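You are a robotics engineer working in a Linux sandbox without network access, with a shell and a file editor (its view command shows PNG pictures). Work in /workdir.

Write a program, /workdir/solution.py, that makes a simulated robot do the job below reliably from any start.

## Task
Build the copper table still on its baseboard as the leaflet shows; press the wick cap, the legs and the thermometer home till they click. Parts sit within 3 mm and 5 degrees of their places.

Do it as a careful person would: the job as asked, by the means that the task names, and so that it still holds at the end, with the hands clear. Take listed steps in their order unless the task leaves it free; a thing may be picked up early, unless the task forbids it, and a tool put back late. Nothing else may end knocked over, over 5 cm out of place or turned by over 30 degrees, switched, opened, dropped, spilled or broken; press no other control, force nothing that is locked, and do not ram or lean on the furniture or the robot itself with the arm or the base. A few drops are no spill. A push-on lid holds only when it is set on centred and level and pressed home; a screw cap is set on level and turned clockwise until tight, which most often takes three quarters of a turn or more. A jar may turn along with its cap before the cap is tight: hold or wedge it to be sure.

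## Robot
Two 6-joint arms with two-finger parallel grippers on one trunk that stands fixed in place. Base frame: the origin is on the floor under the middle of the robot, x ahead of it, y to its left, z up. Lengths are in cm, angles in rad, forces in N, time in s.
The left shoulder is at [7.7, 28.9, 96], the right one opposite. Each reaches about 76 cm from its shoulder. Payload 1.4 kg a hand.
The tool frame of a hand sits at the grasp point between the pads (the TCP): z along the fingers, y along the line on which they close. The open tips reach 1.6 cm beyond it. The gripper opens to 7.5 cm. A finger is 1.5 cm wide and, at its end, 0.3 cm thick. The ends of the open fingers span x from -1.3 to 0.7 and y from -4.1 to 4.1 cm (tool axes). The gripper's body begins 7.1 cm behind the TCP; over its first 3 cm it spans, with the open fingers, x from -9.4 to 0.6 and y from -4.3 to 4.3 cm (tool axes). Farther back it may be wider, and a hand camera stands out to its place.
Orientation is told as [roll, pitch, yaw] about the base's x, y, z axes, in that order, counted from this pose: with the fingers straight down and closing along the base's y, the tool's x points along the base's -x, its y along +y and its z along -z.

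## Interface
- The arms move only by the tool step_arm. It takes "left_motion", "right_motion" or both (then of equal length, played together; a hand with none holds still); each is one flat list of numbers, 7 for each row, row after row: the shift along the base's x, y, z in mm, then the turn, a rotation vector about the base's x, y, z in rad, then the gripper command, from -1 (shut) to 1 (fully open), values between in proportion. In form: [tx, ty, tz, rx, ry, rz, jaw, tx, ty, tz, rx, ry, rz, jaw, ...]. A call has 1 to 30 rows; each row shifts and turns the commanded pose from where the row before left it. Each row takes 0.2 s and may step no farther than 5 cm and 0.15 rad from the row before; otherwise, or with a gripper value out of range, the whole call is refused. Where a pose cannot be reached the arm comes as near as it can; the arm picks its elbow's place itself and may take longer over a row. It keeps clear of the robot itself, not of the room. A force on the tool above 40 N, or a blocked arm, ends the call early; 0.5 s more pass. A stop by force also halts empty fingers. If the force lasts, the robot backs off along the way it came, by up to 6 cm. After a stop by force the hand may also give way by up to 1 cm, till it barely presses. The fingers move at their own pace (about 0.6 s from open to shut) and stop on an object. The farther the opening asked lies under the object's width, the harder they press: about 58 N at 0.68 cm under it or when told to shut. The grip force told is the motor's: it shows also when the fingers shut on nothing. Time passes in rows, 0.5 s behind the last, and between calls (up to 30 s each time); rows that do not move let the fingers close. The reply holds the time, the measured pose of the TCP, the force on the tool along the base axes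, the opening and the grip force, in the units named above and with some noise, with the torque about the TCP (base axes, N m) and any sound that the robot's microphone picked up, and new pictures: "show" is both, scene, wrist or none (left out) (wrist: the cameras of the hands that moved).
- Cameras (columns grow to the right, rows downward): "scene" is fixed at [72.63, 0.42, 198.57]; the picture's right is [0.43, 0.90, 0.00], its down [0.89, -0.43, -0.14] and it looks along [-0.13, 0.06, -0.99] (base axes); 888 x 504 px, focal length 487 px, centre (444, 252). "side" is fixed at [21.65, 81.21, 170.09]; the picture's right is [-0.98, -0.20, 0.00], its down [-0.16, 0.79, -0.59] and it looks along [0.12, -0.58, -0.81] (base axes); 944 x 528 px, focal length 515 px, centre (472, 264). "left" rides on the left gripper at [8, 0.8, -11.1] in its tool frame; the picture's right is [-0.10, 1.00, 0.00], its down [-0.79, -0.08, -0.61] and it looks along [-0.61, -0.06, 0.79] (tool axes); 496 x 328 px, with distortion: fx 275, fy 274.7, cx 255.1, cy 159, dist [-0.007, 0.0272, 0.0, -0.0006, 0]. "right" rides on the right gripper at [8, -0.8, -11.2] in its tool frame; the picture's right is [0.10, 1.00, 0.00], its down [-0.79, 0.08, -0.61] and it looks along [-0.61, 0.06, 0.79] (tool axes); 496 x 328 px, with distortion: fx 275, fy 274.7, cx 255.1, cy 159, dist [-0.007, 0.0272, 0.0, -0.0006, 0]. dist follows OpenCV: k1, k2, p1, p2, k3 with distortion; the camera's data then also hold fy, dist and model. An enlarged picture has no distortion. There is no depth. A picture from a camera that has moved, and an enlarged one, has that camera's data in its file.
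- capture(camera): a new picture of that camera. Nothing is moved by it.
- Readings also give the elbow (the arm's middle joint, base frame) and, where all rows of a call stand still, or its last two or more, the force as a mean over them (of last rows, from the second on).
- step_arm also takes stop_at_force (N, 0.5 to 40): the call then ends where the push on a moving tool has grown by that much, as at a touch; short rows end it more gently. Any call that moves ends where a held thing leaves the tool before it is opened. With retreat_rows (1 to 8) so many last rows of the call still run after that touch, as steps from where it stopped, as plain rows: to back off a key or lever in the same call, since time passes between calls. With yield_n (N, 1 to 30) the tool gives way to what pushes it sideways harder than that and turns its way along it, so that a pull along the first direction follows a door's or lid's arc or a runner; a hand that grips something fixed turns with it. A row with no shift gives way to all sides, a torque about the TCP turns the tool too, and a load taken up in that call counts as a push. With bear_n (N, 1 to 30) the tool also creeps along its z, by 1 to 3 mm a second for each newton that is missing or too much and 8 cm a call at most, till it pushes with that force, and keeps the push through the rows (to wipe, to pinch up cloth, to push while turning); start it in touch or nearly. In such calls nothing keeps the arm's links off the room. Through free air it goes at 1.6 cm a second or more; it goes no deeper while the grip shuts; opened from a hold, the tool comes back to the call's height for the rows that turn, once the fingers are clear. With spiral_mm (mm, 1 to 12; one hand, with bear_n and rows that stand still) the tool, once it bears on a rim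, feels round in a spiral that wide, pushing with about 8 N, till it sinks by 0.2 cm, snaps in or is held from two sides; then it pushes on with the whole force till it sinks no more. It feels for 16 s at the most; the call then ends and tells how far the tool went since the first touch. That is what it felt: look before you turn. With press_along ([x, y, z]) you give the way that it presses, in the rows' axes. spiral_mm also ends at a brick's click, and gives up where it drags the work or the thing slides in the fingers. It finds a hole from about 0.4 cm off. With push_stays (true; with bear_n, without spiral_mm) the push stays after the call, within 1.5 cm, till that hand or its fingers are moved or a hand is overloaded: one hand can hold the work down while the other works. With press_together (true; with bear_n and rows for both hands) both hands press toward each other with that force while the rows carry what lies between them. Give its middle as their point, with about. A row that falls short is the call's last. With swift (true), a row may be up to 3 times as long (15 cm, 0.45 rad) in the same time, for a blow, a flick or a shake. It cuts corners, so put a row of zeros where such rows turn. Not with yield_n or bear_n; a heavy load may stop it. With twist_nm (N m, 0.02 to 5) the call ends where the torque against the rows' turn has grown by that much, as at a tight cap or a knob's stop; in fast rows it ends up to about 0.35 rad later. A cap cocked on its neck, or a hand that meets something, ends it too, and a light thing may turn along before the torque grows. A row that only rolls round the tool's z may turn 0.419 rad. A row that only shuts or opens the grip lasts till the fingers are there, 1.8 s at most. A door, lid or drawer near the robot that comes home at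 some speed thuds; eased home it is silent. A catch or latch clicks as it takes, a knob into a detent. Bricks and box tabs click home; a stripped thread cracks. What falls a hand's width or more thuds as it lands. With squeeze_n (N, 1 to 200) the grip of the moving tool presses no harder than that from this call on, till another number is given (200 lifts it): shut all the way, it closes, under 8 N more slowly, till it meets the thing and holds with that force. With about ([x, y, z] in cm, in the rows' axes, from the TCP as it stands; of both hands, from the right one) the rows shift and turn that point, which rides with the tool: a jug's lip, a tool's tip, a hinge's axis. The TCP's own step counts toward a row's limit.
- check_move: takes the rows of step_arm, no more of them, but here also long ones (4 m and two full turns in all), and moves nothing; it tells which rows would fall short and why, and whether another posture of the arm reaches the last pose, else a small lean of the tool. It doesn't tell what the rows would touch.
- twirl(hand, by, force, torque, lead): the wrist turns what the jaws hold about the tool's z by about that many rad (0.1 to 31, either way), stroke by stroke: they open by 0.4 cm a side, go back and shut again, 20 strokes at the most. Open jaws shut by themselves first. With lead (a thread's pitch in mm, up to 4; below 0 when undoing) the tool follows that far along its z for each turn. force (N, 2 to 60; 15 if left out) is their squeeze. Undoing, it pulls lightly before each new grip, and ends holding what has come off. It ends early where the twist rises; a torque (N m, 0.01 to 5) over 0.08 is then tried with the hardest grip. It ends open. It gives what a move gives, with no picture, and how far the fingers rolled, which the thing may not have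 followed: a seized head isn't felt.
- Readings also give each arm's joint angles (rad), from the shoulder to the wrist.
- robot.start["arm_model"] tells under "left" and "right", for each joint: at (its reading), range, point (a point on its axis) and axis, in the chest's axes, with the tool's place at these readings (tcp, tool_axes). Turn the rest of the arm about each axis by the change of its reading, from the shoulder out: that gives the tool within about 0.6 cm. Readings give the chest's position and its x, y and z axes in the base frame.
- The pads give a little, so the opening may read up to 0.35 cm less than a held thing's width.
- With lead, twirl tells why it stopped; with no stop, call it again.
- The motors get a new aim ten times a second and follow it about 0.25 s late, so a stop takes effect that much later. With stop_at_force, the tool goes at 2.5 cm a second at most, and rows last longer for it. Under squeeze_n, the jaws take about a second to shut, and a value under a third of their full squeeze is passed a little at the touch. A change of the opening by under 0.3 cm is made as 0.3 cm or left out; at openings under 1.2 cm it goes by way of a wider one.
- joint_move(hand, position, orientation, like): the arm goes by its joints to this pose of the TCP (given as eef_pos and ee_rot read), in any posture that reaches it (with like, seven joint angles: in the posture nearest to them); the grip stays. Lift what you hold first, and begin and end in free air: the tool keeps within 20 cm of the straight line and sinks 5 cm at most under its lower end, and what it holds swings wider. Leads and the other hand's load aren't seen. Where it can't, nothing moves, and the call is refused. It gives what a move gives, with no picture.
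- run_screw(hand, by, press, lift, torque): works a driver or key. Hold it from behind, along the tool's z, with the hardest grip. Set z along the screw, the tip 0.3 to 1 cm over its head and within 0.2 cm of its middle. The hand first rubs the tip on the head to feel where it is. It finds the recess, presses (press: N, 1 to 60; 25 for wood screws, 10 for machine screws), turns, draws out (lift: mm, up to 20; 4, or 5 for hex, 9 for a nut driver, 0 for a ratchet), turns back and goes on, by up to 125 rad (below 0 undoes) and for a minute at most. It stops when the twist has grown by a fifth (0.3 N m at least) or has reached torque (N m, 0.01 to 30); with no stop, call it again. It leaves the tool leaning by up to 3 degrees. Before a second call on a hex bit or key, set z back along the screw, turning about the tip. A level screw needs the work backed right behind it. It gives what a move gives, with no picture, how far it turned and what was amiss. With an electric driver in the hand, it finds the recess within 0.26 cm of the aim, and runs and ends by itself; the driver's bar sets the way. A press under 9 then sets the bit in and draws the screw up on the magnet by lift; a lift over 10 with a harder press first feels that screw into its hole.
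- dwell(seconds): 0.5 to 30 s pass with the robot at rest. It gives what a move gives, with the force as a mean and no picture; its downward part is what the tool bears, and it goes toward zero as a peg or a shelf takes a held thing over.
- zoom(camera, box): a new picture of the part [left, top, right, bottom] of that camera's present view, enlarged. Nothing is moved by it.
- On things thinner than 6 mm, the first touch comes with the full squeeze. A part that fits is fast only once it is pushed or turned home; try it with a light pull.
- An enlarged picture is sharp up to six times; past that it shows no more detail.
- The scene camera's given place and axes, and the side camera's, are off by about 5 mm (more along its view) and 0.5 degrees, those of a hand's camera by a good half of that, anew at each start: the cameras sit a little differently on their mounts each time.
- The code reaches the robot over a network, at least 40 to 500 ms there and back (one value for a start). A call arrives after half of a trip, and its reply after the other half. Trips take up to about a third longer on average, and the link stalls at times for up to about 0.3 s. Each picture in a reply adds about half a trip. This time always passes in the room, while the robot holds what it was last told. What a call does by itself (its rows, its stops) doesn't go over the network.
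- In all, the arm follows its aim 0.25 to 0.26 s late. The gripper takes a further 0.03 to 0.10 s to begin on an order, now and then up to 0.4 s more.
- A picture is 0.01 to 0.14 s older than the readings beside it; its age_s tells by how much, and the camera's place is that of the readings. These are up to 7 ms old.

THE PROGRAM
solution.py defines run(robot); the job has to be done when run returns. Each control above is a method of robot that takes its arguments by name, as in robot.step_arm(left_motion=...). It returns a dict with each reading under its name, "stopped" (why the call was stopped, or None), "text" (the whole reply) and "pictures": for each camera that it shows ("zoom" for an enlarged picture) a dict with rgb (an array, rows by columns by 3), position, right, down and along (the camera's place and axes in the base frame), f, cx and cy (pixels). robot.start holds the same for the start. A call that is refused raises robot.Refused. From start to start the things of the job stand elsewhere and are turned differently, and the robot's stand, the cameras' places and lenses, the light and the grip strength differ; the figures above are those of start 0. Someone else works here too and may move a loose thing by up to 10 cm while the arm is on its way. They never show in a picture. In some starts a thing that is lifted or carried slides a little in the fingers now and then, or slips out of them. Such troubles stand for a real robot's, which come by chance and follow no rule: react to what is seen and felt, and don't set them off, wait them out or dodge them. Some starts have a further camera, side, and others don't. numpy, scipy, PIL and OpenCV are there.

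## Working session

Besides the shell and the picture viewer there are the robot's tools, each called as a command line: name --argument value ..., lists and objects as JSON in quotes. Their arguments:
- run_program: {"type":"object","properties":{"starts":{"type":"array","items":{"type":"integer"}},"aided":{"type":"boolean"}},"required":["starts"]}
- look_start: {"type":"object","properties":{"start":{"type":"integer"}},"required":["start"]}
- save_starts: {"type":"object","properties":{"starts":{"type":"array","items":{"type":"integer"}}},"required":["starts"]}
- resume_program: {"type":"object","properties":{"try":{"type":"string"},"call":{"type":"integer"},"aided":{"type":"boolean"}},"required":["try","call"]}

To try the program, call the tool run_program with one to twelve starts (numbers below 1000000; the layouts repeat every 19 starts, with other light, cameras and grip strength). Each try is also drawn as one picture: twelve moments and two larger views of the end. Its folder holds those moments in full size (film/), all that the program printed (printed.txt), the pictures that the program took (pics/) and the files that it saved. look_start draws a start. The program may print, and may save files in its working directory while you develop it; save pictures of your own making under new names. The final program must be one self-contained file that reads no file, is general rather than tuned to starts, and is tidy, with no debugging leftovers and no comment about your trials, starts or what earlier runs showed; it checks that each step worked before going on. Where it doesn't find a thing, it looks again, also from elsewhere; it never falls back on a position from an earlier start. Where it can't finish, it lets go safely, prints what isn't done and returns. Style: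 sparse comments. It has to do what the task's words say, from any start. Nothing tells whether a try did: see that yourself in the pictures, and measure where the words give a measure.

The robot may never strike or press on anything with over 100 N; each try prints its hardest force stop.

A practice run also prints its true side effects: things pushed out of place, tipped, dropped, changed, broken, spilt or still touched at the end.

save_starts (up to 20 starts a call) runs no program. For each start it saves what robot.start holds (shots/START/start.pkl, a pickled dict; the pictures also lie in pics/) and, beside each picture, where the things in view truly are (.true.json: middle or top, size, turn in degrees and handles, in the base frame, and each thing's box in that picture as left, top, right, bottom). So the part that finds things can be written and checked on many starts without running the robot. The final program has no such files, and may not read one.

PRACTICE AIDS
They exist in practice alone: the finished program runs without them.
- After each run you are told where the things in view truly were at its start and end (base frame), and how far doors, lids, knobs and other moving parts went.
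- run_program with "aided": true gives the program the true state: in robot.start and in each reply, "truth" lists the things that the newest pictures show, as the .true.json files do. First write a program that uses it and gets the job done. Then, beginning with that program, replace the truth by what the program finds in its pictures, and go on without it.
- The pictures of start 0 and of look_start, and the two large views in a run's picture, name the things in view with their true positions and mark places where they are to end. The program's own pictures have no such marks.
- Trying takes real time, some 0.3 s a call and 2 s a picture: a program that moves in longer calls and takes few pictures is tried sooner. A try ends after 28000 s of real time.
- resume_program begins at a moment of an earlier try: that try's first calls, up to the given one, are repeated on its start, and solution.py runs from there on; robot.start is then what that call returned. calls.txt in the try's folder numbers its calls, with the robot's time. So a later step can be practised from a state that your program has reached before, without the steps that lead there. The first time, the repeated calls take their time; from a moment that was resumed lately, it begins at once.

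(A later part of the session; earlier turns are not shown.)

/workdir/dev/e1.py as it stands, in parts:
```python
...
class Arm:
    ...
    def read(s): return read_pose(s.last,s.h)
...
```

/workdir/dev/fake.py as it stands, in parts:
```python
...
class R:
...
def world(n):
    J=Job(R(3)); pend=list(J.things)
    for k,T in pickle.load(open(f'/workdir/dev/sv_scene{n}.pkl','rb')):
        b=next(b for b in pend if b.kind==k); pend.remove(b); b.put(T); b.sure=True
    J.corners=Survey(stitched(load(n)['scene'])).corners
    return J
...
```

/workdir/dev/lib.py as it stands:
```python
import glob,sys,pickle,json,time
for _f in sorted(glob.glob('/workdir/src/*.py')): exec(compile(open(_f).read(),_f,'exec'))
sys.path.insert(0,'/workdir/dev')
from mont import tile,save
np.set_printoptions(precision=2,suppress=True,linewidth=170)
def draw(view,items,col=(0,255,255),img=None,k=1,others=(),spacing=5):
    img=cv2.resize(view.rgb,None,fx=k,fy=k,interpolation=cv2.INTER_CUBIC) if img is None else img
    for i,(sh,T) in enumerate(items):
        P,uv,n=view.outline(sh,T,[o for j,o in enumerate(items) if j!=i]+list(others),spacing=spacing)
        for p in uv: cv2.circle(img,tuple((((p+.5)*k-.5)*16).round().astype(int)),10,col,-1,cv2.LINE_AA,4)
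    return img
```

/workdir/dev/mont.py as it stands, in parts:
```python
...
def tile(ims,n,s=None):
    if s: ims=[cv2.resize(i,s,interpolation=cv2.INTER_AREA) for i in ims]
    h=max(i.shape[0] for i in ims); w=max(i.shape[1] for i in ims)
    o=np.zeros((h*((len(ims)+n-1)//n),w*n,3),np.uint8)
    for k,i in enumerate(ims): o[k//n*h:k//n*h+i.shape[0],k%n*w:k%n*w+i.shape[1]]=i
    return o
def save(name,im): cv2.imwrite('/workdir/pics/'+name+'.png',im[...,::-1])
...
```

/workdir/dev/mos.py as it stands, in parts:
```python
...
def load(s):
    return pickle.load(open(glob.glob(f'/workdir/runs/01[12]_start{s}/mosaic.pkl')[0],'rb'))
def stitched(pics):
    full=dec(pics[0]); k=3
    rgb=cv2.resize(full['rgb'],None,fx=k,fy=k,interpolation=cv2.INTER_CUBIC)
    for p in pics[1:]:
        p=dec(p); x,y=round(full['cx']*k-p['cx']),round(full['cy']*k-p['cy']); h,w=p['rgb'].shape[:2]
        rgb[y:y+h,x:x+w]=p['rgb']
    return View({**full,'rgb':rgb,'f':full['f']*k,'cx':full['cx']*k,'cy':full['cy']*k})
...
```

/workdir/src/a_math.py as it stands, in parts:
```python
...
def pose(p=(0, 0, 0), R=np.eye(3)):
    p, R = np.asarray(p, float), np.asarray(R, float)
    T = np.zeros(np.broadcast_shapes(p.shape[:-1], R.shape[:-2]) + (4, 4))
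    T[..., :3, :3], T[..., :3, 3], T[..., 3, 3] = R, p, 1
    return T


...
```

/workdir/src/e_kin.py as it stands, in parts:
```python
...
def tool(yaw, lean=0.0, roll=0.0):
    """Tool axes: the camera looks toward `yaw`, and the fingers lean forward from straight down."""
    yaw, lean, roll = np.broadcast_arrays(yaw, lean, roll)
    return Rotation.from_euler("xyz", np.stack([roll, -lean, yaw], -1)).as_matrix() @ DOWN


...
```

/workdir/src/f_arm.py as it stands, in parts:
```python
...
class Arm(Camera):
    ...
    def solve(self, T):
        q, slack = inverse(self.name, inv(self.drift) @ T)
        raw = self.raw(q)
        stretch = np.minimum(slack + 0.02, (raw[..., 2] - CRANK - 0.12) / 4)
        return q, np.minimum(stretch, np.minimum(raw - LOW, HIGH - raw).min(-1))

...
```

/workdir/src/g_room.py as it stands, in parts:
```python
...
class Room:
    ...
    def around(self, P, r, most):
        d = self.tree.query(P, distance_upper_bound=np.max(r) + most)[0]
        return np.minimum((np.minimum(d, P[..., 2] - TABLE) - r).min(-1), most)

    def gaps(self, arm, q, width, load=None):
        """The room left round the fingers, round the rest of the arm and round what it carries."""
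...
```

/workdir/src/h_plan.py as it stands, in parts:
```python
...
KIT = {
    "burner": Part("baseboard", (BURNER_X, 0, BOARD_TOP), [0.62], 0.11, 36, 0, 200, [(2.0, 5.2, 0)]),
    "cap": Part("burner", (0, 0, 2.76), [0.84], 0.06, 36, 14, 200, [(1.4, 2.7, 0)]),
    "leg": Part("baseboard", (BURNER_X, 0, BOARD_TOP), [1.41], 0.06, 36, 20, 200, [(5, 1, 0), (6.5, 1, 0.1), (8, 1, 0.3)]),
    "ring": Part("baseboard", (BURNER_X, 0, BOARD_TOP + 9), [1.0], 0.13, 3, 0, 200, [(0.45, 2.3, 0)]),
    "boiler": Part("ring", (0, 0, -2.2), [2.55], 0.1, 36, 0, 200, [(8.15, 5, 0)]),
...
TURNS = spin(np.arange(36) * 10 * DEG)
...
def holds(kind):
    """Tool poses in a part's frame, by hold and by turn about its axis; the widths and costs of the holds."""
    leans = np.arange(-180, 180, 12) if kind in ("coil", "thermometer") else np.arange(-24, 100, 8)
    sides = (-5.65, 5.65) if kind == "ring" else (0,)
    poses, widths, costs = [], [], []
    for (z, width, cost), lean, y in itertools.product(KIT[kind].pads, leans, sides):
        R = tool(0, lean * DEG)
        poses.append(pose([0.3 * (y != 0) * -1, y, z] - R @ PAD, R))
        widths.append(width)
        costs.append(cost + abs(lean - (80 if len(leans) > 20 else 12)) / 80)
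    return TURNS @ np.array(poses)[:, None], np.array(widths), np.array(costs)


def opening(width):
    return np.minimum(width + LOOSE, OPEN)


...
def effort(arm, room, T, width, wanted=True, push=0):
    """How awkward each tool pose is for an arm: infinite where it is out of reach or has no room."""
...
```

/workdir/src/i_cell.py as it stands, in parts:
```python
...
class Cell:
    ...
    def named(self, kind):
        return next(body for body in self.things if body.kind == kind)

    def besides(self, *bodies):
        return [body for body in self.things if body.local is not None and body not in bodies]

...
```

```bash
cd /workdir; ls runs/024_start39/state*; cat >> dev/fake.py <<'E'
def from_state(path):
    calls,things,arms,drifts,corners,sockets,lenses,mounts=pickle.load(open('/workdir/'+path,'rb'))
    j=Job(R(3)); j.corners=corners; j.calibrated=True; j.sockets={j.things[i]:p for i,p in sockets.items()}
    for a,s,m in zip(j.arms,arms,mounts): a.bias,a.mount,a.stand,a.lead,a.loose,a.jaw=s; a.given_mount=m; a.drift=a.stand
    for b,(k,T,p,sure,cl,ck) in zip(j.things,things): b.local=None if T is False else T; b.sure,b.clarity,b.clicked=sure,cl,ck
    Ts=[b.local for b in j.things]
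    for b,T,t in zip(j.things,Ts,things):
        if t[2] is not None: b.parent,b.local=j.things[t[2]],inv(Ts[t[2]])@T
    return j
E
cat > dev/th.py <<'E'
__name__='x'; exec(open('/workdir/dev/fake.py').read())
for J in from_state('runs/024_start39/state752.pkl'),world(36):
    p=J.named('thermometer'); print('therm',p.T[:3,3],'axis',p.T[:3,2],'bias',J.arms[1].bias/DEG)
    for b in J.besides(p):
        if norm(b.centre-p.centre)<b.shape.radius+12: print('  near',b.kind,b.centre)
    room=J.room(p,p.T)
    for z,w in ((5,3.6),(4.1,1.38),(2.6,.47),(1.5,.47),(0.8,.47)):
      for depth in (0.6,1.0,1.25):
        leans=np.arange(-180,180,4); Rr=tool(0,leans*DEG); G=TURNS@pose([0,0,z]-Rr@[0,0,depth],Rr)[:,None]
        arm=J.arms[1]; free=effort(arm,None,p.T@G,0); c=effort(arm,room,p.T@G,w+1.4); h,t=np.unravel_index(c.argmin(),c.shape)
        q,s=arm.solve(p.T@G[h,t])
        print('  z',z,'d',depth,'reach',np.isfinite(free).sum(),'ok',np.isfinite(c).sum(),'best %.1f'%c.min(),*(('lean',leans[h],'world %.0f'%np.degrees(np.arccos(-(p.T@G[h,t])[2,2])),'slack %.2f'%s,room.gaps(arm,q,w+1.4)) if np.isfinite(c.min()) else ()))
E
python3 dev/th.py; python3 - <<'E'
exec(open('/workdir/dev/mos.py').read())
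ims=[]
for n in (20,36):
    v=stitched(load(n)['scene']); T=[T for k,T in pickle.load(open(f'/workdir/dev/sv_scene{n}.pkl','rb')) if k=='thermometer'][0]
    ims.append(cv2.resize(v.around(T[:3,3],16).rgb,(560,560),interpolation=cv2.INTER_CUBIC))
save('th',tile(ims,2))
E
```

```text
runs/024_start39/state107.pkl
runs/024_start39/state12.pkl
runs/024_start39/state150.pkl
runs/024_start39/state199.pkl
runs/024_start39/state261.pkl
runs/024_start39/state310.pkl
runs/024_start39/state359.pkl
runs/024_start39/state420.pkl
runs/024_start39/state44.pkl
runs/024_start39/state472.pkl
runs/024_start39/state519.pkl
runs/024_start39/state576.pkl
runs/024_start39/state636.pkl
runs/024_start39/state693.pkl
runs/024_start39/state752.pkl
runs/024_start39/state756.pkl
runs/024_start39/state760.pkl
runs/024_start39/state764.pkl
runs/024_start39/state768.pkl
runs/024_start39/state772.pkl
runs/024_start39/state776.pkl
runs/024_start39/state780.pkl
runs/024_start39/state90.pkl
therm [ 77.59 -21.59  75.76] axis [-0.93 -0.36  0.01] bias [ 0.57  0.04  0.04  0.3  -1.33 -3.04]
  near block [ 64.01 -22.02  75.13]
  z 5 d 0.6 reach 433 ok 2 best 2.3 lean -40 world 50 slack 0.11 [0.31 0.16 2.  ]
  z 5 d 1.0 reach 433 ok 8 best 1.3 lean -44 world 46 slack 0.07 [0.57 1.21 2.  ]
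  z 5 d 1.25 reach 429 ok 12 best 0.9 lean -44 world 46 slack 0.08 [0.7  1.46 2.  ]
  z 4.1 d 0.6 reach 422 ok 0 best inf
  z 4.1 d 1.0 reach 433 ok 0 best inf
  z 4.1 d 1.25 reach 433 ok 0 best inf
  z 2.6 d 0.6 reach 370 ok 0 best inf
  z 2.6 d 1.0 reach 382 ok 0 best inf
  z 2.6 d 1.25 reach 391 ok 0 best inf
  z 1.5 d 0.6 reach 325 ok 0 best inf
  z 1.5 d 1.0 reach 341 ok 0 best inf
  z 1.5 d 1.25 reach 347 ok 0 best inf
  z 0.8 d 0.6 reach 290 ok 0 best inf
  z 0.8 d 1.0 reach 307 ok 0 best inf
  z 0.8 d 1.25 reach 318 ok 0 best inf
therm [ 60.04 -16.36  76.35] axis [ 0.41 -0.9  -0.14] bias [0. 0. 0. 0. 0. 0.]
  near leaflet [84.04  2.5  87.32]
  near baseboard [53.84  6.21 78.69]
  near block [ 54.61 -25.43  75.17]
  near leg [ 57.49 -16.58  79.5 ]
  near leg [ 56.4  -19.91  79.55]
  near leg [ 55.32 -23.23  79.59]
  z 5 d 0.6 reach 499 ok 0 best inf
  z 5 d 1.0 reach 490 ok 0 best inf
  z 5 d 1.25 reach 486 ok 0 best inf
  z 4.1 d 0.6 reach 498 ok 0 best inf
  z 4.1 d 1.0 reach 484 ok 0 best inf
  z 4.1 d 1.25 reach 481 ok 0 best inf
  z 2.6 d 0.6 reach 489 ok 0 best inf
  z 2.6 d 1.0 reach 480 ok 0 best inf
  z 2.6 d 1.25 reach 478 ok 0 best inf
  z 1.5 d 0.6 reach 485 ok 0 best inf
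  z 1.5 d 1.0 reach 476 ok 0 best inf
  z 1.5 d 1.25 reach 473 ok 0 best inf
  z 0.8 d 0.6 reach 483 ok 0 best inf
  z 0.8 d 1.0 reach 474 ok 0 best inf
  z 0.8 d 1.25 reach 470 ok 0 best inf
```

View /workdir/pics/th.png

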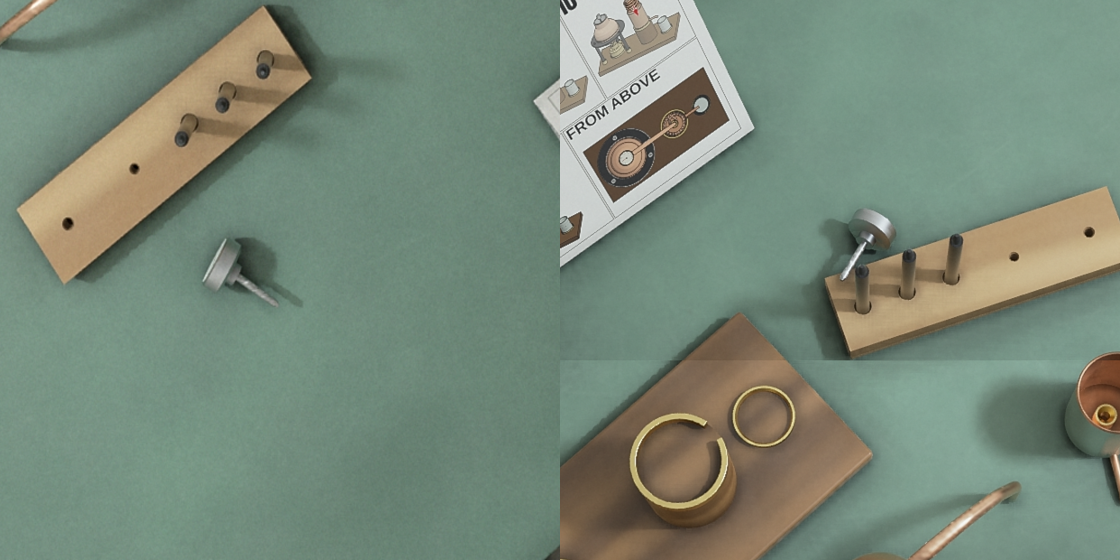

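```bash
cd /workdir; cat > /tmp/sub.py <<'E'
def sub(p,*pairs):
    s=open(p).read()
    for a,b in pairs:
        assert s.count(a)==1,(p,a,s.count(a)); s=s.replace(a,b)
    open(p,'w').write(s)
def between(p,a,b):
    s=open(p).read(); i=s.index(a); return s[i:s.index(b,i)]
E
cp /tmp/sub.py dev/sub.py; python3 - <<'E'
exec(open('dev/sub.py').read())
p='src/h_plan.py'
sub(p,(between(p,"    leans = np.arange(-180, 180, 12)","def opening"),'''    lies, found = kind in ("coil", "thermometer"), []
    leans, depths = (np.arange(-180, 180, 8), (0, 0.55)) if lies else (np.arange(-24, 100, 8), (0,))
    points = [(-0.3, -5.65), (-0.3, 5.65)] if kind == "ring" else [(0, 0)]
    for (z, width, cost), lean, shy, (x, y) in itertools.product(KIT[kind].pads, leans, depths, points):
        R = tool(0, lean * DEG)
        found.append((pose([x, y, z] - R @ (PAD + shy * EZ), R), width, cost + 1.5 * shy + abs(lean - (80 if lies else 12)) / 80))
    if kind == "thermometer":
        found += [(pose(5 * EZ - 2.45 * R[:, 2], R), 1.03, 2) for R in tool(0, 0, [-90 * DEG, 90 * DEG])]
    poses, widths, costs = map(np.array, zip(*found))
    return TURNS @ poses[:, None], widths, costs


'''))
E
cat > /tmp/pf.py <<'E'
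import cProfile,pstats,sys,resource
sys.argv=['fake.py','19','20','36']
cProfile.run(open('/workdir/dev/fake.py').read(),'/tmp/pf.out')
pstats.Stats('/tmp/pf.out').sort_stats('cumtime').print_stats('workdir',16)
E
python3 /tmp/pf.py 2>&1 | cut -c1-250 | tail -28
```

```text
36 EARLY coil bur 0.3/l15 cap 1.6/l0 leg 1.7/l64 leg 1.5/r56 leg 1.0/r31 rin 1.0/l23 boi 0.2/l23 sie 0.3/l23 gla 0.5/r31 coo 0.8/r39 coi 0.2/l84 hea 0.7/l40 the inf(via 5.1) 25s
Mon Dec 28 01:47:04 2026    /tmp/pf.out

         2132295 function calls (2108759 primitive calls) in 46.055 seconds

   Ordered by: cumulative time
   List reduced from 2492 to 116 due to restriction <'workdir'>
   List reduced from 116 to 16 due to restriction <16>

   ncalls  tottime  percall  cumtime  percall filename:lineno(function)
     2071    0.291    0.000   35.917    0.017 /workdir/src/h_plan.py:50(effort)
      524    0.428    0.001   34.000    0.065 /workdir/src/k_job.py:43(options)
       13    0.192    0.015   32.643    2.511 /workdir/src/k_job.py:84(detour)
      166    0.032    0.000   31.602    0.190 /workdir/src/k_job.py:50(choose)
      877    0.039    0.000   27.290    0.031 /workdir/src/g_room.py:100(gaps)
       36    0.001    0.000   26.839    0.746 /workdir/src/k_job.py:298(prepare)
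     4385    0.027    0.000   25.000    0.006 /workdir/src/g_room.py:103(<genexpr>)
     3508   24.558    0.007   24.973    0.007 /workdir/src/g_room.py:96(around)
     2405    0.836    0.000    9.295    0.004 /workdir/src/f_arm.py:115(solve)
     2405    3.098    0.001    6.102    0.003 /workdir/src/e_kin.py:46(inverse)
      358    0.013    0.000    3.011    0.008 /workdir/src/k_job.py:47(room)
      358    1.382    0.004    2.977    0.008 /workdir/src/g_room.py:88(__init__)
      993    0.429    0.000    2.478    0.002 /workdir/src/g_room.py:55(balls)
      334    0.032    0.000    1.883    0.006 /workdir/src/h_plan.py:73(way_out)
     9224    1.747    0.000    1.790    0.000 /workdir/src/a_math.py:50(apply)
        3    1.035    0.345    1.763    0.588 /workdir/src/h_survey.py:93(__init__)
```

```bash
cd /workdir && ls src dev && wc -l src/*.py && cat src/i_cell.py
```

```text
dev:
__pycache__
bl.py
cal_obs.pkl
cal_sets.pkl
calib16.py
coil-1.pkl
coil1.pkl
coil_fit.py
coilp.pkl
e0.py
e1.py
fake.py
finger_fit.py
hooks.py
j_job_old.py
lib.py
m4.py
mont.py
mos.py
parts_fit.py
plot.py
sc.py
sc2.py
sc3.py
sc4.py
scb.pkl
scq.pkl
shapefit.py
side.py
sub.py
sv.py
sv_scene19.pkl
sv_scene20.pkl
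sv_scene21.pkl
sv_scene22.pkl
sv_scene23.pkl
sv_scene24.pkl
sv_scene25.pkl
sv_scene26.pkl
sv_scene27.pkl
sv_scene28.pkl
sv_scene29.pkl
sv_scene30.pkl
sv_scene31.pkl
sv_scene32.pkl
sv_scene33.pkl
sv_scene34.pkl
sv_scene35.pkl
sv_scene36.pkl
sv_scene37.pkl
sv_side19.pkl
sv_side23.pkl
sv_side28.pkl
sv_side29.pkl
sv_side33.pkl
t.py
t2.py
th.py
x1.py
x2.py
x3.py
x4.py
x5.py
x6.py

src:
a_math.py
b_shapes.py
c_parts.py
d_view.py
e_kin.py
f_arm.py
g_room.py
h_plan.py
h_survey.py
i_cell.py
k_job.py
   80 src/a_math.py
  181 src/b_shapes.py
   66 src/c_parts.py
  194 src/d_view.py
   68 src/e_kin.py
  234 src/f_arm.py
  147 src/g_room.py
   97 src/h_plan.py
  170 src/h_survey.py
  172 src/i_cell.py
  408 src/k_job.py
 1817 total

# ---------------------------------------------------------------- the two arms at the table

PARK = {"left": np.array([1.45, -0.25, 1.95, 1.3, 0, 0]), "right": np.array([-1.45, -0.25, 1.95, 1.3, 0, 0])}


class Cell:
    def __init__(self, robot):
        self.link = Link(robot)
        self.arms = [Arm(self.link, name) for name in HANDS]
        self.fixed = [Camera(self.link, name) for name in ("scene", "side") if name in robot.start["pictures"]]
        self.things = [Body(kind) for kind in CORES for _ in range(3 if kind == "leg" else 1)]
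        self.board, self.corners, self.calibrated = self.named("baseboard"), None, False

    def other(self, arm):
        return self.arms[arm is self.arms[0]]

    def named(self, kind):
        return next(body for body in self.things if body.kind == kind)

    def besides(self, *bodies):
        return [body for body in self.things if body.local is not None and body not in bodies]

    def hiding(self, camera, *but):
        """The solids that may stand between a camera and the given bodies."""
        return solids(b for b in self.besides(*but) if b.sure) + [s for arm in self.arms for s in screens(arm, arm is camera)]

    def travel(self, arm, q):
        room, part = Room(solids(self.besides(arm.load)), self.other(arm)), arm.load
        way = room.route(arm, q, arm.width, (part.shape, part.local)) if part else room.route(arm, q, arm.jaw)
        arm.refuge = None
        arm.follow(way)
        if np.abs(q - arm.q).max() > 0.03:
            arm.follow([q])
        arm.refuge = arm.T

    def park(self, *arms):
        for arm in arms or sorted(self.arms, key=lambda arm: -arm.T[2, 3]):
            if np.abs(PARK[arm.name] - arm.q).max() > 0.15:
                self.travel(arm, PARK[arm.name])
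            arm.drift, arm.refuge = arm.stand, None

    def register(self, camera, focus, radius, *but, doubt=0.2):
        """A picture of the room round a point, with the camera's place corrected by what it sees of the still."""
        view, F, still = camera.look(focus, radius), pose(focus), [b for b in self.besides(*but) if self.board.bears(b)]
        group = sorted([(b.shape, inv(F) @ b.T) for b in still], key=lambda g: norm(apply(g[1], g[0].centre)))
        fit = seek([view], group, F, belief(doubt, 0.3), self.hiding(camera, *still))
        view.tied = fit.score > 0.25 and fit.count > 60
        if view.tied:
            camera.drift, view.T = F @ inv(fit.T) @ camera.drift, F @ inv(fit.T) @ view.T
        return view

    def lookouts(self):
        """The fixed cameras, then the hands' cameras over one place after another."""
        for camera in self.fixed:
            if self.board.sure:
                self.register(camera, self.board.centre, 20, doubt=1)
            yield camera, Survey(camera.mosaic())
        if self.calibrated or not self.board.sure:
            places = [body.centre for body in self.besides() if not body.sure]
            for point in places + [np.array([x, y, TABLE]) for x in (40, 66) for y in (42, 12, -12, -42)]:
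                arm = self.arms[int(point[1] < 0)]
                postures, eyes = vantages(arm, Room(solids(self.besides()), self.other(arm)), point, (28, 38), TABLE + 14)
                if len(postures) and not arm.load:
                    self.travel(arm, postures[np.argmax(unit(eyes - point)[:, 2])])
                    view = arm.whole()
                    yield arm, Survey(view)
                    self.park(arm)

    def find(self, body, camera, survey):
        """Takes the best fit of a thing in a survey as its place, if that is about as clear as the last."""
        kind, known, ring = body.kind, body.local is not None, self.named("ring")
        riders = {b: inv(body.T) @ b.T for b in self.besides(body) if body.bears(b)}
        if kind == "block" and not known:
            riders = dict(zip((b for b in self.things if b.kind == "leg"), (pose([x, 0, 0.6]) for x in PEGS)))
        extras, others = [(b.shape, L) for b, L in riders.items()], self.hiding(camera, body, *riders)
        fits = [refine(survey.view, [(body.shape, np.eye(4)), *extras], body.T, 0.4, 2, others)] if known else []
        if kind == "rest" and ring.sure and ring.parent is None:
            fits.append(best_spin([survey.view], kind, shifted(ring.T, EZ * (TABLE - ring.T[2, 3])), others, SPANS[kind]))
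        if known or kind != "leg":
            fits += survey.find(kind, as_laid_out(kind), others, extras)
        if known and kind in KIT and (kind == "ring" or max(fit.score for fit in fits) < 0.55):
            fits += survey.find(kind, as_fallen(kind), others)
        fit = max(fits, key=merit, default=None)
        if fit and fit.score > max(0.2, body.clarity - 0.1):
            if not body.parent or norm(fit.T[:3] - body.T[:3], axis=0)[2:] @ [5, 1] > 0.8:
                body.put(fit.T)
                body.clicked = False
            turn = np.sqrt(np.linalg.inv(fit.info + belief(1, 20))[5, 5])
            body.clarity, body.sure = fit.score, fit.score > 0.32 and (kind not in ("ring", "cooler") or turn < 1.3 * DEG)
            for rider in [] if known else riders:
                rider.parent, rider.local, rider.sure = body, riders[rider], True

    def search(self):
        """Looks for whatever is not surely placed, from one camera after another."""
        wanted = [body for body in self.things if not body.sure]
        self.park()
        for body in wanted:
            body.clarity = 0
        for camera, survey in self.lookouts() if wanted else ():
            if self.corners is None:
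                self.corners = survey.corners
            for body in wanted:
                if not body.sure:
                    self.find(body, camera, survey)
            if all(body.sure for body in wanted if body.kind != "rest"):
                break
        for body in wanted:
            body.sure, body.clarity = body.sure or self.calibrated and body.clarity > 0, 0
        self.park()

    def glance(self):
        """Checks with the scene camera that each thing is still where it was."""
        camera, view = self.fixed[0], None
        for body in sorted((b for b in self.besides() if b.sure and not isinstance(b.parent, Arm)), key=lambda b: b.centre[1]):
            if view is None or view.holds(view.project(apply(body.T, body.shape.points))).mean() < 0.9:
                view = camera.look(body.centre + max(18 - body.shape.radius, 0) * EY, 26)
            fit = refine(view, [(body.shape, np.eye(4))], body.T, 0.3, 1, self.hiding(camera, body))
            moved = norm(apply(fit.T, body.shape.centre) - body.centre) > (0.5 if body is self.board else 1)
            if fit.count > 25:
                body.sure, body.clarity = fit.score > max(0.13, 0.6 * body.clarity) and not moved, fit.score

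    def calibrate(self):
        """Looks at the baseboard from several sides and works out the offsets of the arms and of their stand."""
        board, sights, x, middle = self.board, [], np.zeros(30), pose(self.board.T[:3, 3])
        first, drifts, corners = [(b, b.T) for b in self.besides() if not b.parent], [c.drift for c in self.fixed], self.corners
        doubt = np.r_[np.tile(np.r_[np.array([1, 1, 1, 3, 3, 3]) * DEG, np.full(3, 0.3), np.full(3, 0.3 * DEG)], 2),
                      1.5, 1.5, 0.7, 0.5 * DEG, DEG, 2 * DEG]

        def misses(x):
            level = np.array([0, 0, 1, 1, 1, 0])
            stand, table = (nudged(middle, x[24:] * mask) @ inv(middle) for mask in (level, 1 - level))
            for arm, own in zip(self.arms, x[:24].reshape(2, 12)):
                arm.bias, arm.mount, arm.stand, arm.drift = own[:6], nudged(arm.given_mount, own[6:]), stand, stand
            for body, T in first:
                body.put(table @ T)
            for camera, drift in zip(self.fixed, drifts):
                camera.drift, self.corners = table @ drift, apply(table, corners)
            out = [W @ gap(T @ inv(stand @ forward(arm.name, arm.true(raw)) @ arm.mount) @ board.T @ inv(L), seen)
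                   for arm, raw, T, L, seen, W in sights]
            return np.r_[np.ravel([r / (1 + r @ r / 30) ** 0.25 for r in out]), x / doubt]

        misses(x)
        for arm in self.arms:
            postures, eyes = vantages(arm, Room(solids(self.besides()), self.other(arm)), board.centre, (25, 33, 42), TABLE + 16)
            apart, good = 0.02 * eyes[:, 2] - norm(postures[:, 4:], axis=1), 0
            for i in range(min(9, len(postures))):
                q = postures[np.argmax(apart)]
                apart = np.minimum(apart if i else np.inf, norm((postures - q) * [1.5, 1.5, 1.5, 1, 1, 0.6], axis=1))
                self.travel(arm, q)
                view = arm.zoom((70, 0), (426, 235))
                F, wide = pose(view.eye), 3.5 if good == 0 else 2 if good < 3 else 0.8
                along, L = unit(board.centre - view.eye), inv(F) @ board.T
                guesses = [nudged(F, np.r_[along * a, along * b * DEG] * wide) for a in (-0.5, 0, 0.5) for b in (-1.4, -0.7, 0, 0.7, 1.4)]
                fit = seek([view], [(board.shape, L)], F, belief(0.6 * wide, wide), self.hiding(arm, board), guesses)
                if fit.score > 0.35 and fit.count > 150:
                    spread = np.linalg.inv(fit.info + belief(9, 30)) + np.linalg.inv(belief(0.06, 0.08))
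                    sights.append((arm, arm.motors() + arm.loose, view.T, L, fit.T, np.linalg.cholesky(np.linalg.inv(spread)).T))
                    for _ in range(3):
                        r = misses(x)
                        J = np.array([misses(x + d) - r for d in np.diag(doubt) / 100]).T * 100
                        x = x - doubt * np.linalg.lstsq(J, r, rcond=None)[0]
                    misses(x)
                    good += 1
                if good == 6:
                    break
            if good < 3:
                raise Mishap("the %s hand's camera does not find the baseboard" % arm.name)
            self.park(arm)
        self.glance()
        self.calibrated = board.sure
        return np.mean(misses(x) ** 2)
```

```bash
cd /workdir && cat src/k_job.py
```

```text
# ---------------------------------------------------------------- the job

class Job(Cell):
    def __init__(self, robot):
        super().__init__(robot)
        self.parts, self.sockets = [body for kind in KIT for body in self.things if body.kind == kind], {}

    def goal(self, part):
        kit = KIT[part.kind]
        T = pose(apply(self.named(kit.on).T, kit.at), self.board.T[:3, :3]) @ pose([*self.sockets.get(part, (0, 0)), 0])
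        funnel = self.named("coil")
        if part.kind == "head" and self.board.bears(funnel):
            T = T @ spin(np.clip(heading(apply(inv(T) @ funnel.T, 9 * EZ)), -2 * DEG, 2 * DEG))
        return T

    def home(self, part):
        kit = KIT[part.kind]
        if not (part.sure and part.parent is self.named(kit.on)):
            return False
        if kit.click:
            return part.clicked
        off = inv(self.goal(part)) @ part.T
        turn = 0 if kit.turns == 36 else wrap(heading(off[:, 0]), 2 * np.pi / kit.turns)
        return norm(off[:3, 3]) < 0.3 and off[2, 2] > np.cos(4.5 * DEG) and abs(turn) < 4.5 * DEG

    @contextlib.contextmanager
    def foreseen(self, part):
        """For a while, things stand as they will when a part's turn has come."""
        before = [(p, p.parent, p.local) for p in self.parts[:self.parts.index(part)] if not self.board.bears(p)]
        for p, _, _ in before:
            p.put(self.goal(p), self.named(KIT[p.kind].on))
        yield self.goal(part)
        for p, parent, local in before:
            p.parent, p.local = parent, local

    def demands(self, part, T):
        """How far a part has to rise to come free of a place, and how hard it is pressed there."""
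        kit = KIT[part.kind]
        seated = norm((T - self.goal(part))[:2, 3]) < 1.5
        return (kit.gates[0] + 1.5, kit.click) if seated else (3, 0)

    def options(self, part, T, room, wanted=(True, True), push=0):
        G, widths, _ = holds(part.kind)
        return np.array([effort(arm, room, T @ G, opening(widths)[:, None], w, push) for arm, w in zip(self.arms, wanted)])

    def room(self, part, T):
        return Room(solids(self.besides(part)) + [(part.shape, T)])

    def choose(self, part, start, goal):
        """The cost, arm, hold and width that take a part from one pose to another."""
        (G, widths, costs), turns, (rise, push) = holds(part.kind), KIT[part.kind].turns, self.demands(part, goal)
        here, there = self.room(part, start), self.room(part, goal)
        pick = self.options(part, start, here, np.isfinite(best_turn(self.options(part, goal, None), turns)))
        put = self.options(part, goal, there, np.isfinite(best_turn(pick, turns)), push)
        for _ in range(60):
            total = pick + best_turn(put, turns) + costs[:, None]
            a, h, t = np.unravel_index(np.argmin(total), total.shape)
            if np.isinf(total[a, h, t]):
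                break
            same = np.arange(t, t + 36, 36 // turns) % 36
            u, arm, width = same[np.argmin(put[a, h, same])], self.arms[a], opening(widths[h])
            if way_out(arm, here, start @ G[h, t], width, self.demands(part, start)[0]) is None:
                pick[a, h, t] = np.inf
            elif way_out(arm, there, goal @ G[h, u], width, rise) is None:
                put[a, h, u] = np.inf
            else:
                return Plan(total[a, h, t], arm, G[h, t], widths[h])
        return Plan(np.inf, None, None, None)

    def free_places(self, part, flat):
        """Poses in which a part can be set down between the other things, and how cramped each is."""
        yaws = [0] if KIT[part.kind].turns == 36 and flat[2, 2] > 0.95 else np.arange(12) * 30 * DEG
        if part.kind == "ring" and self.named("rest").sure:
            return shifted(self.named("rest").T, 1.8 * EZ) @ spin(yaws), 0 * yaws
        others = np.concatenate([apply(b.T, b.shape.points) for b in self.besides(part)])[:, :2]
        radius = norm(apply(flat, part.shape.points)[:, :2], axis=1).max()
        spots = np.reshape(np.mgrid[20:75:3.0, -55:56:3.0], (2, -1)).T
        clear = np.where(within(self.corners, spots, -radius - 3), cKDTree(others).query(spots)[0] - radius, 0)
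        spots, clear = spots[clear > 1.5], clear[clear > 1.5]
        places = np.array([pose([*p, 0]) @ spin(yaw) @ flat for p in spots for yaw in yaws]).reshape(-1, 4, 4)
        return places, np.repeat(0.25 * np.maximum(5 - clear, 0), len(yaws))

    def detour(self, part):
        """The best way to a part's seat with a new grip on the table between: its cost, the first plan and that place."""
        (G, _, costs), kit, flat = holds(part.kind), KIT[part.kind], as_set_down(part.kind)[0]
        places, rough = self.free_places(part, flat)
        with self.foreseen(part) as goal:
            last = self.options(part, goal, self.room(part, goal), push=kit.click)
        upright = (np.abs((flat @ G)[..., 2, 1]) < 0.1) & ((flat @ G)[..., 2, 2] < -0.5)
        for end in self.options(part, part.T, self.room(part, part.T)), last:
            known = np.where(upright, best_turn(end, kit.turns) + costs[:, None], np.inf)
            least = np.full(len(places), np.inf)
            for arm, cost in zip(self.arms, known):
                ok = np.isfinite(cost)
                for hold, c in list(zip(G[ok], cost[ok]))[::ok.sum() // 150 + 1]:
                    least = np.minimum(least, c + effort(arm, None, places @ hold, 0))
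            rough = rough + least
        best = (np.inf, None, None)
        for _ in range(12):
            if not np.isfinite(rough).any() or rough.min() + 0.5 > best[0]:
                break
            T = places[np.argmin(rough)]
            rough = rough + 1.5 * (norm(places[:, :3, 3] - T[:3, 3], axis=1) < 7) * (places[:, :3, 2] @ T[:3, 2] > 0.8)
            first = self.choose(part, part.T, T)
            if first.arm:
                with self.foreseen(part) as goal:
                    best = min(best, (first.cost + self.choose(part, T, goal).cost, first, T), key=lambda way: way[0])
        return best

    def spot(self, arm, part, shift, turn):
        """Measures a part that stands or lies with a hand's camera."""
        view = arm.look(part.centre, part.shape.radius + 2 * shift + 0.5)
        F = pose(part.centre)
        fit = seek([view], [(part.shape, inv(F) @ part.T)], F, doubt_at_rest(part.T, shift, turn), self.hiding(arm, part))
        if fit.score < 0.25:
            part.sure = False
            raise Mishap("the %s is not where it was" % part.kind)
        part.put(fit.T @ inv(F) @ part.T)

    def take(self, part, plan):
        (arm, G, width), rise = plan[1:], self.demands(part, part.T)[0]
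        back = way_out(arm, self.room(part, part.T), part.T @ G, opening(width), rise)
        arm.jaw = opening(width)
        self.travel(arm, arm.solve(shifted(part.T @ G, back))[0])
        self.spot(arm, part, 0.5, 3)
        arm.reach(shifted(part.T @ G, back), 0.3, 1)
        arm.reach(part.T @ G, 0.2, 2)
        self.spot(arm, part, 0.15, 1)
        arm.reach(part.T @ G, 0.12, 3)
        if norm(gap(arm.T, part.T @ G)[:3]) > 0.6:
            raise Mishap("the %s hand does not get to the %s" % (arm.name, part.kind))
        arm.grip(0, squeeze_n=KIT[part.kind].squeeze)
        if abs(arm.width + 0.12 - width) > min(0.45, 0.5 * width):
            part.sure = False
            arm.grip(opening(width))
            raise Mishap("the fingers have not closed on the %s" % part.kind)
        held = inv(arm.T) @ part.T
        part.parent, part.local, part.width = arm, shifted(held, -EY * apply(held @ G, PAD)[1]), arm.width
        arm.load, arm.refuge = part, None
        arm.reach(shifted(arm.T, rise * EZ), 0.6, 2)
        self.gauge(arm, [arm.look(part.centre, part.shape.radius + 1)], 0.2, 3)

    def gauge(self, arm, views, shift, turn):
        """Measures how a part sits in the fingers."""
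        part, F = arm.load, arm.T @ pose(PAD)
        prior = belief([shift, min(shift, 0.1), shift], [min(turn / 2, 2), turn, min(turn / 2, 2)], F[:3, :3])
        guesses = [F @ pose(R=rot(a * turn * DEG * EY)) for a in np.arange(-4, 5) / 2] if turn > 5 else None
        hiding = solids(self.besides(part)) + screens(arm, len(views) == 1)
        if part.kind == "cooler" and turn >= 3:
            part.put(respun(views, part, hiding), arm)
        fit = seek(views, [(part.shape, inv(F) @ part.T)], F, prior, hiding, guesses)
        if fit.score < 0.2:
            raise Mishap("the %s is not seen in the fingers" % part.kind)
        part.put(fit.T @ inv(F) @ part.T, arm)

    def measure(self, arm, watcher, goal, wide=False):
        """The shift and turn that would take the part in the hand to the goal."""
        part = arm.load
        focus, radius = part.centre - EZ, part.shape.radius + (4 if wide else 2)
        own, across = (self.register(camera, focus, radius) for camera in (arm, watcher))
        if not across.tied:
            raise Mishap("the still is not where it was")
        self.gauge(arm, [own, across] if own.tied else [own], *((0.3, 3) if wide else (0.15, 1.5)))
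        if not own.tied:
            views = [across] + [self.register(camera, focus, radius + 2) for camera in self.fixed if camera is not watcher]
            F = pose(part.centre)
            fit = seek([v for v in views if v.tied], [(part.shape, inv(F) @ part.T)], F, belief(0.25, 0.7), self.hiding(watcher, part))
            arm.drift = fit.T @ inv(F) @ arm.drift
        return gap(part.T, goal)

    def aim(self, arm, goal):
        """The goal, turned to suit the arm that holds the part, and the way out for its fingers, if there are any."""
        part = arm.load
        goals, (rise, push) = goal @ TURNS[::36 // KIT[part.kind].turns], self.demands(part, goal)
        room, width = self.room(part, goal), opening(arm.width)
        cost = effort(arm, room, goals @ inv(part.local), width, push=push)
        for i in np.argsort(cost)[:np.isfinite(cost).sum()]:
            back = way_out(arm, room, goals[i] @ inv(part.local), width, rise)
            if back is not None:
                return goals[i], back

    def carry(self, arm, goal):
        """Brings the part in the hand over a place, allowing for any slide on the way."""
        part = arm.load
        for _ in range(3):
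            aimed, held = self.aim(arm, goal), part.local
            if not aimed:
                raise Mishap("the %s cannot be set in as it is held" % part.kind)
            turned, back = aimed
            self.travel(arm, arm.solve(shifted(turned, self.demands(part, goal)[0] * EZ) @ inv(held))[0])
            self.gauge(arm, [arm.look(part.centre, part.shape.radius + 2)], 0.4, 8)
            if norm(gap(held, part.local) * [1, 1, 1, 8, 8, 8]) < 0.6:
                break
        return turned, back

    def post(self, arm, goal):
        """Brings the other hand's camera to where it sees the part and its seat from the side."""
        part, watcher, (rise, push) = arm.load, self.other(arm), self.demands(arm.load, goal)
        T, placed = goal @ inv(part.local), shifted(goal, KIT[part.kind].gates[0] * EZ)
        q, focus = arm.solve(T)[0], placed[:3, 3] + 0.5 * EZ
        postures, eyes = vantages(watcher, Room(solids(self.besides()), arm, q), focus, (24, 31, 39, 48))
        for busy in *arm.solve(shifted(T, np.array([rise * EZ, -4.5 * T[:3, 2]])))[0], arm.pressing(q, push):
            ok = Room([], arm, busy).gaps(watcher, postures, watcher.jaw).min(-1) > 1.5
            postures, eyes = postures[ok], eyes[ok]
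        sight, own = unit(focus - eyes), unit(focus - (T @ arm.mount)[:3, 3])
        score = norm(np.cross(sight, own), axis=1) * np.minimum(norm(sight[:, :2], axis=1) + 0.2, 1) - 0.004 * norm(focus - eyes, axis=1)
        score = score * 0.6 ** failed(watcher, postures)
        hiding = solids(self.besides(part)) + screens(arm, False, arm.solve(placed @ inv(part.local))[0])
        best = np.argsort(-score)[:30]
        for i in best:
            P = part.shape.edges(placed, eyes[i], 0.4)[0]
            seen = ~np.any([shape.hides(To, P, eyes[i]) for shape, To in hiding], 0)
            score[i] *= np.average(seen, weights=1 / (3 + norm(P - focus, axis=1)))
        room = Room(solids(self.besides()), arm)
        for i in best[np.argsort(-score[best])][:4]:
            try:
                way = room.route(watcher, postures[i], watcher.jaw)
            except Mishap:
                continue
            watcher.follow(way)
            return watcher
        return self.fixed[-1]

    def enter(self, arm, watcher, goal):
        """Lines the part up as it glides down to each opening, and lowers it; tells whether it went into the last."""
        part, kit = arm.load, KIT[arm.load.kind]
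        for gate in kit.gates:
            high = (part.T - goal)[2, 3] - gate
            if high > 1.3 and not arm.lower(high - 1, 0.7):
                return False
            for i, hover in enumerate((0.6, 0.4, 0.3, 0.25, 0.25, 0.25)):
                arm.trim(shifted(goal, (gate + hover) * EZ) @ inv(part.local), part.local[:3, 3])
                d = self.measure(arm, watcher, goal)
                if norm(d[:2]) < kit.play * (0.7 + 0.15 * i) and norm(d[3:5 + (kit.turns < 36)]) < 1.2 * DEG:
                    break
        arm.lower((part.T - goal)[2, 3], 0.4)
        for _ in range(2):
            if -self.measure(arm, watcher, goal)[2] < kit.gates[-1] - 0.25:
                return True
            arm.bear(arm.T, 3)
        return False

    def press(self, arm, watcher, goal):
        """Bears on the part, in ever firmer strokes if it is one that clicks; tells whether it is home."""
        part, click, heard = arm.load, KIT[arm.load.kind].click, self.link.clicks
        T = shifted(arm.T, EZ * (goal - part.T)[2, 3] / 2)
        with contextlib.suppress(Mishap):
            arm.bear(T, 3)
            for force in range(click - 4, 31, 5) if click else ():
                T = shifted(T, EZ * (arm.T - T)[2, 3] / 2)
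                if self.link.clicks > heard or not arm.stroke(T, force):
                    break
            arm.bear(arm.T, 0)
            arm.relax()
        if click and self.link.clicks > heard:
            part.put(goal, arm)
            return True
        return -self.measure(arm, watcher, goal)[2] < (0.05 if click else 0.28)

    def release(self, arm, back, parent=None):
        part, width = arm.load, opening(arm.width)
        arm.line(arm.T)
        part.put(part.T, parent)
        part.clarity, arm.load, arm.refuge = 0, None, shifted(arm.T, back)
        arm.grip(width)
        arm.reach(arm.refuge, 0.6, 1)

    def set_down(self, arm, place):
        part = arm.load
        place, back = self.carry(arm, place)
        arm.reach(shifted(place, 0.8 * EZ) @ inv(part.local), 0.15, 2)
        arm.lower(1.3, 0.35)
        self.release(arm, back)
        part.put(shifted(place, (part.T - place)[:3, 3] * [1, 1, 0]))
        self.spot(arm, part, 0.4, 4)

    def put_aside(self, arm):
        """Sets the part in the hand down wherever its hold allows."""
        part, ways = arm.load, []
        for flat in as_set_down(part.kind):
            places, cost = self.free_places(part, flat)
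            cost = cost + effort(arm, None, places[:, None] @ TURNS[::max(3, 36 // KIT[part.kind].turns)] @ inv(part.local), 0).min(1)
            cost = cost + norm(places[:, :3, 3] - self.board.centre, axis=1) / 40
            for place in places[np.argsort(cost)[:np.isfinite(cost).sum()]][:60:3]:
                if len(ways) < 6 and self.aim(arm, place):
                    with self.foreseen(part) as goal:
                        ways.append((self.choose(part, place, goal).cost, place))
        if not ways:
            raise Mishap("there is no place to set the %s down" % part.kind)
        self.set_down(arm, min(ways, key=lambda way: way[0])[1])

    def shift(self, part, plan, place):
        self.take(part, plan)
        self.set_down(plan.arm, place)
        self.park()

    def prepare(self, part):
        """Moves a part now if the still, once it is built up, would be in the way."""
        with self.foreseen(part) as goal:
            later = self.choose(part, part.T, goal).cost
            later = min(later, self.detour(part)[0]) if later > 3.5 else later
        if later > 3.5:
            cost, plan, place = self.detour(part)
            if cost + 1 < later:
                self.shift(part, plan, place)

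    def fetch(self, part):
        """Takes a part in a hold that suits its seat, by way of another place on the table if need be."""
        for _ in range(3):
            plan = self.choose(part, part.T, self.goal(part))
            cost, first, place = self.detour(part) if plan.cost > 3.5 else (np.inf, None, None)
            if cost + 0.5 > plan.cost or not first:
                break
            self.shift(part, first, place)
        if not plan.arm:
            raise Mishap("neither hand can bring the %s to its place" % part.kind)
        self.take(part, plan)

    def seat(self, arm):
        part, kit = arm.load, KIT[arm.load.kind]
        goal, back = self.carry(arm, self.goal(part))
        watcher = self.post(arm, goal)
        for _ in range(4):
            if norm(self.measure(arm, watcher, goal, True)[3:]) > 14 * DEG:
                raise Mishap("the %s has turned in the fingers" % part.kind)
            arm.reach(shifted(goal, (kit.gates[0] + 1) * EZ) @ inv(part.local), 0.2, 2)
            if self.enter(arm, watcher, goal) and self.press(arm, watcher, goal):
                break
            arm.line(shifted(arm.T, (kit.gates[0] + 1.3 - (part.T - goal)[2, 3]) * EZ))
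        else:
            raise Mishap("the %s does not go in" % part.kind)
        part.clicked, arm.shunned, self.other(arm).shunned = True, [], []
        self.release(arm, back, self.named(kit.on))
        views = [self.register(camera, part.centre, part.shape.radius + 2, part) for camera in (arm, watcher)]
        F = pose(part.centre)
        fit = seek([v for v in views if v.tied], [(part.shape, inv(F) @ part.T)], F, belief(0.2, 2), solids(self.besides(part)) + screens(arm, True))
        if fit.score > 0.25:
            part.put(fit.T @ inv(F) @ part.T, part.parent)
        self.park(self.other(arm), arm)
        return gap(goal, part.T)

    def recover(self):
        """Gets both hands clear after a mishap, and notes a part that has left the fingers."""
        for arm in self.arms:
            part = arm.load
            with contextlib.suppress(Mishap):
                arm.relax()
            if part and arm.width < part.width - min(0.6, 0.6 * part.width):
                part.put(shifted(as_set_down(part.kind)[0], part.centre * [1, 1, 0]))
                part.sure, arm.load = False, None
            if np.abs(PARK[arm.name] - arm.q).max() > 0.15:
                arm.shunned.append(arm.q)
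                with contextlib.suppress(Mishap):
                    arm.reach(shifted(arm.T, 2.5 * EZ) if arm.refuge is None else arm.refuge, 0.6, 1)
            arm.refuge = None

    def advance(self, part, failures):
        """One try at the next step."""
        for body in self.board, part:
            if body.local is None or self.calibrated and not body.sure:
                raise Mishap("the %s is not to be found" % body.kind)
        if not self.calibrated:
            self.calibrate()
            far_first = sorted(THIRDS, key=lambda p: -apply(self.board.T, [*p, 0])[0])
            self.sockets = dict(zip((p for p in self.parts if p.kind == "leg"), far_first))
            return
        for arm in self.arms:
            if arm.load and (arm.load is not part or failures % 2 == 0 or not self.aim(arm, self.goal(part))):
                self.put_aside(arm)
                self.park()
        if not isinstance(part.parent, Arm):
            if failures < 4 and part.kind in ("burner", "ring") and all(p.sure for p in self.parts):
                for later in self.parts[self.parts.index(part) + 1:]:
                    self.prepare(later)
            self.fetch(part)
        self.seat(part.parent)

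    def build(self):
        """Works through the steps; gives the parts that are not in place."""
        tries = collections.Counter()
        while True:
            part = next((part for part in self.parts if not self.home(part)), self.board)
            tries[part] += 1
            if tries[part] > 8:
                break
            try:
                self.park()
                self.glance()
                self.search()
                part = next((part for part in self.parts if not self.home(part)), None)
                if part is None:
                    return []
                self.advance(part, tries[part] - 1)
            except Mishap as mishap:
                print("Trying again, as %s." % mishap)
                self.recover()
        for arm in self.arms:
            with contextlib.suppress(Mishap):
                if arm.load:
                    self.put_aside(arm)
                self.park(arm)
        return [part for part in self.parts if not self.home(part)]


def run(robot):
    left = Job(robot).build()
    print("Not in place: %s." % ", ".join(part.kind for part in left) if left else "The still is built.")
```

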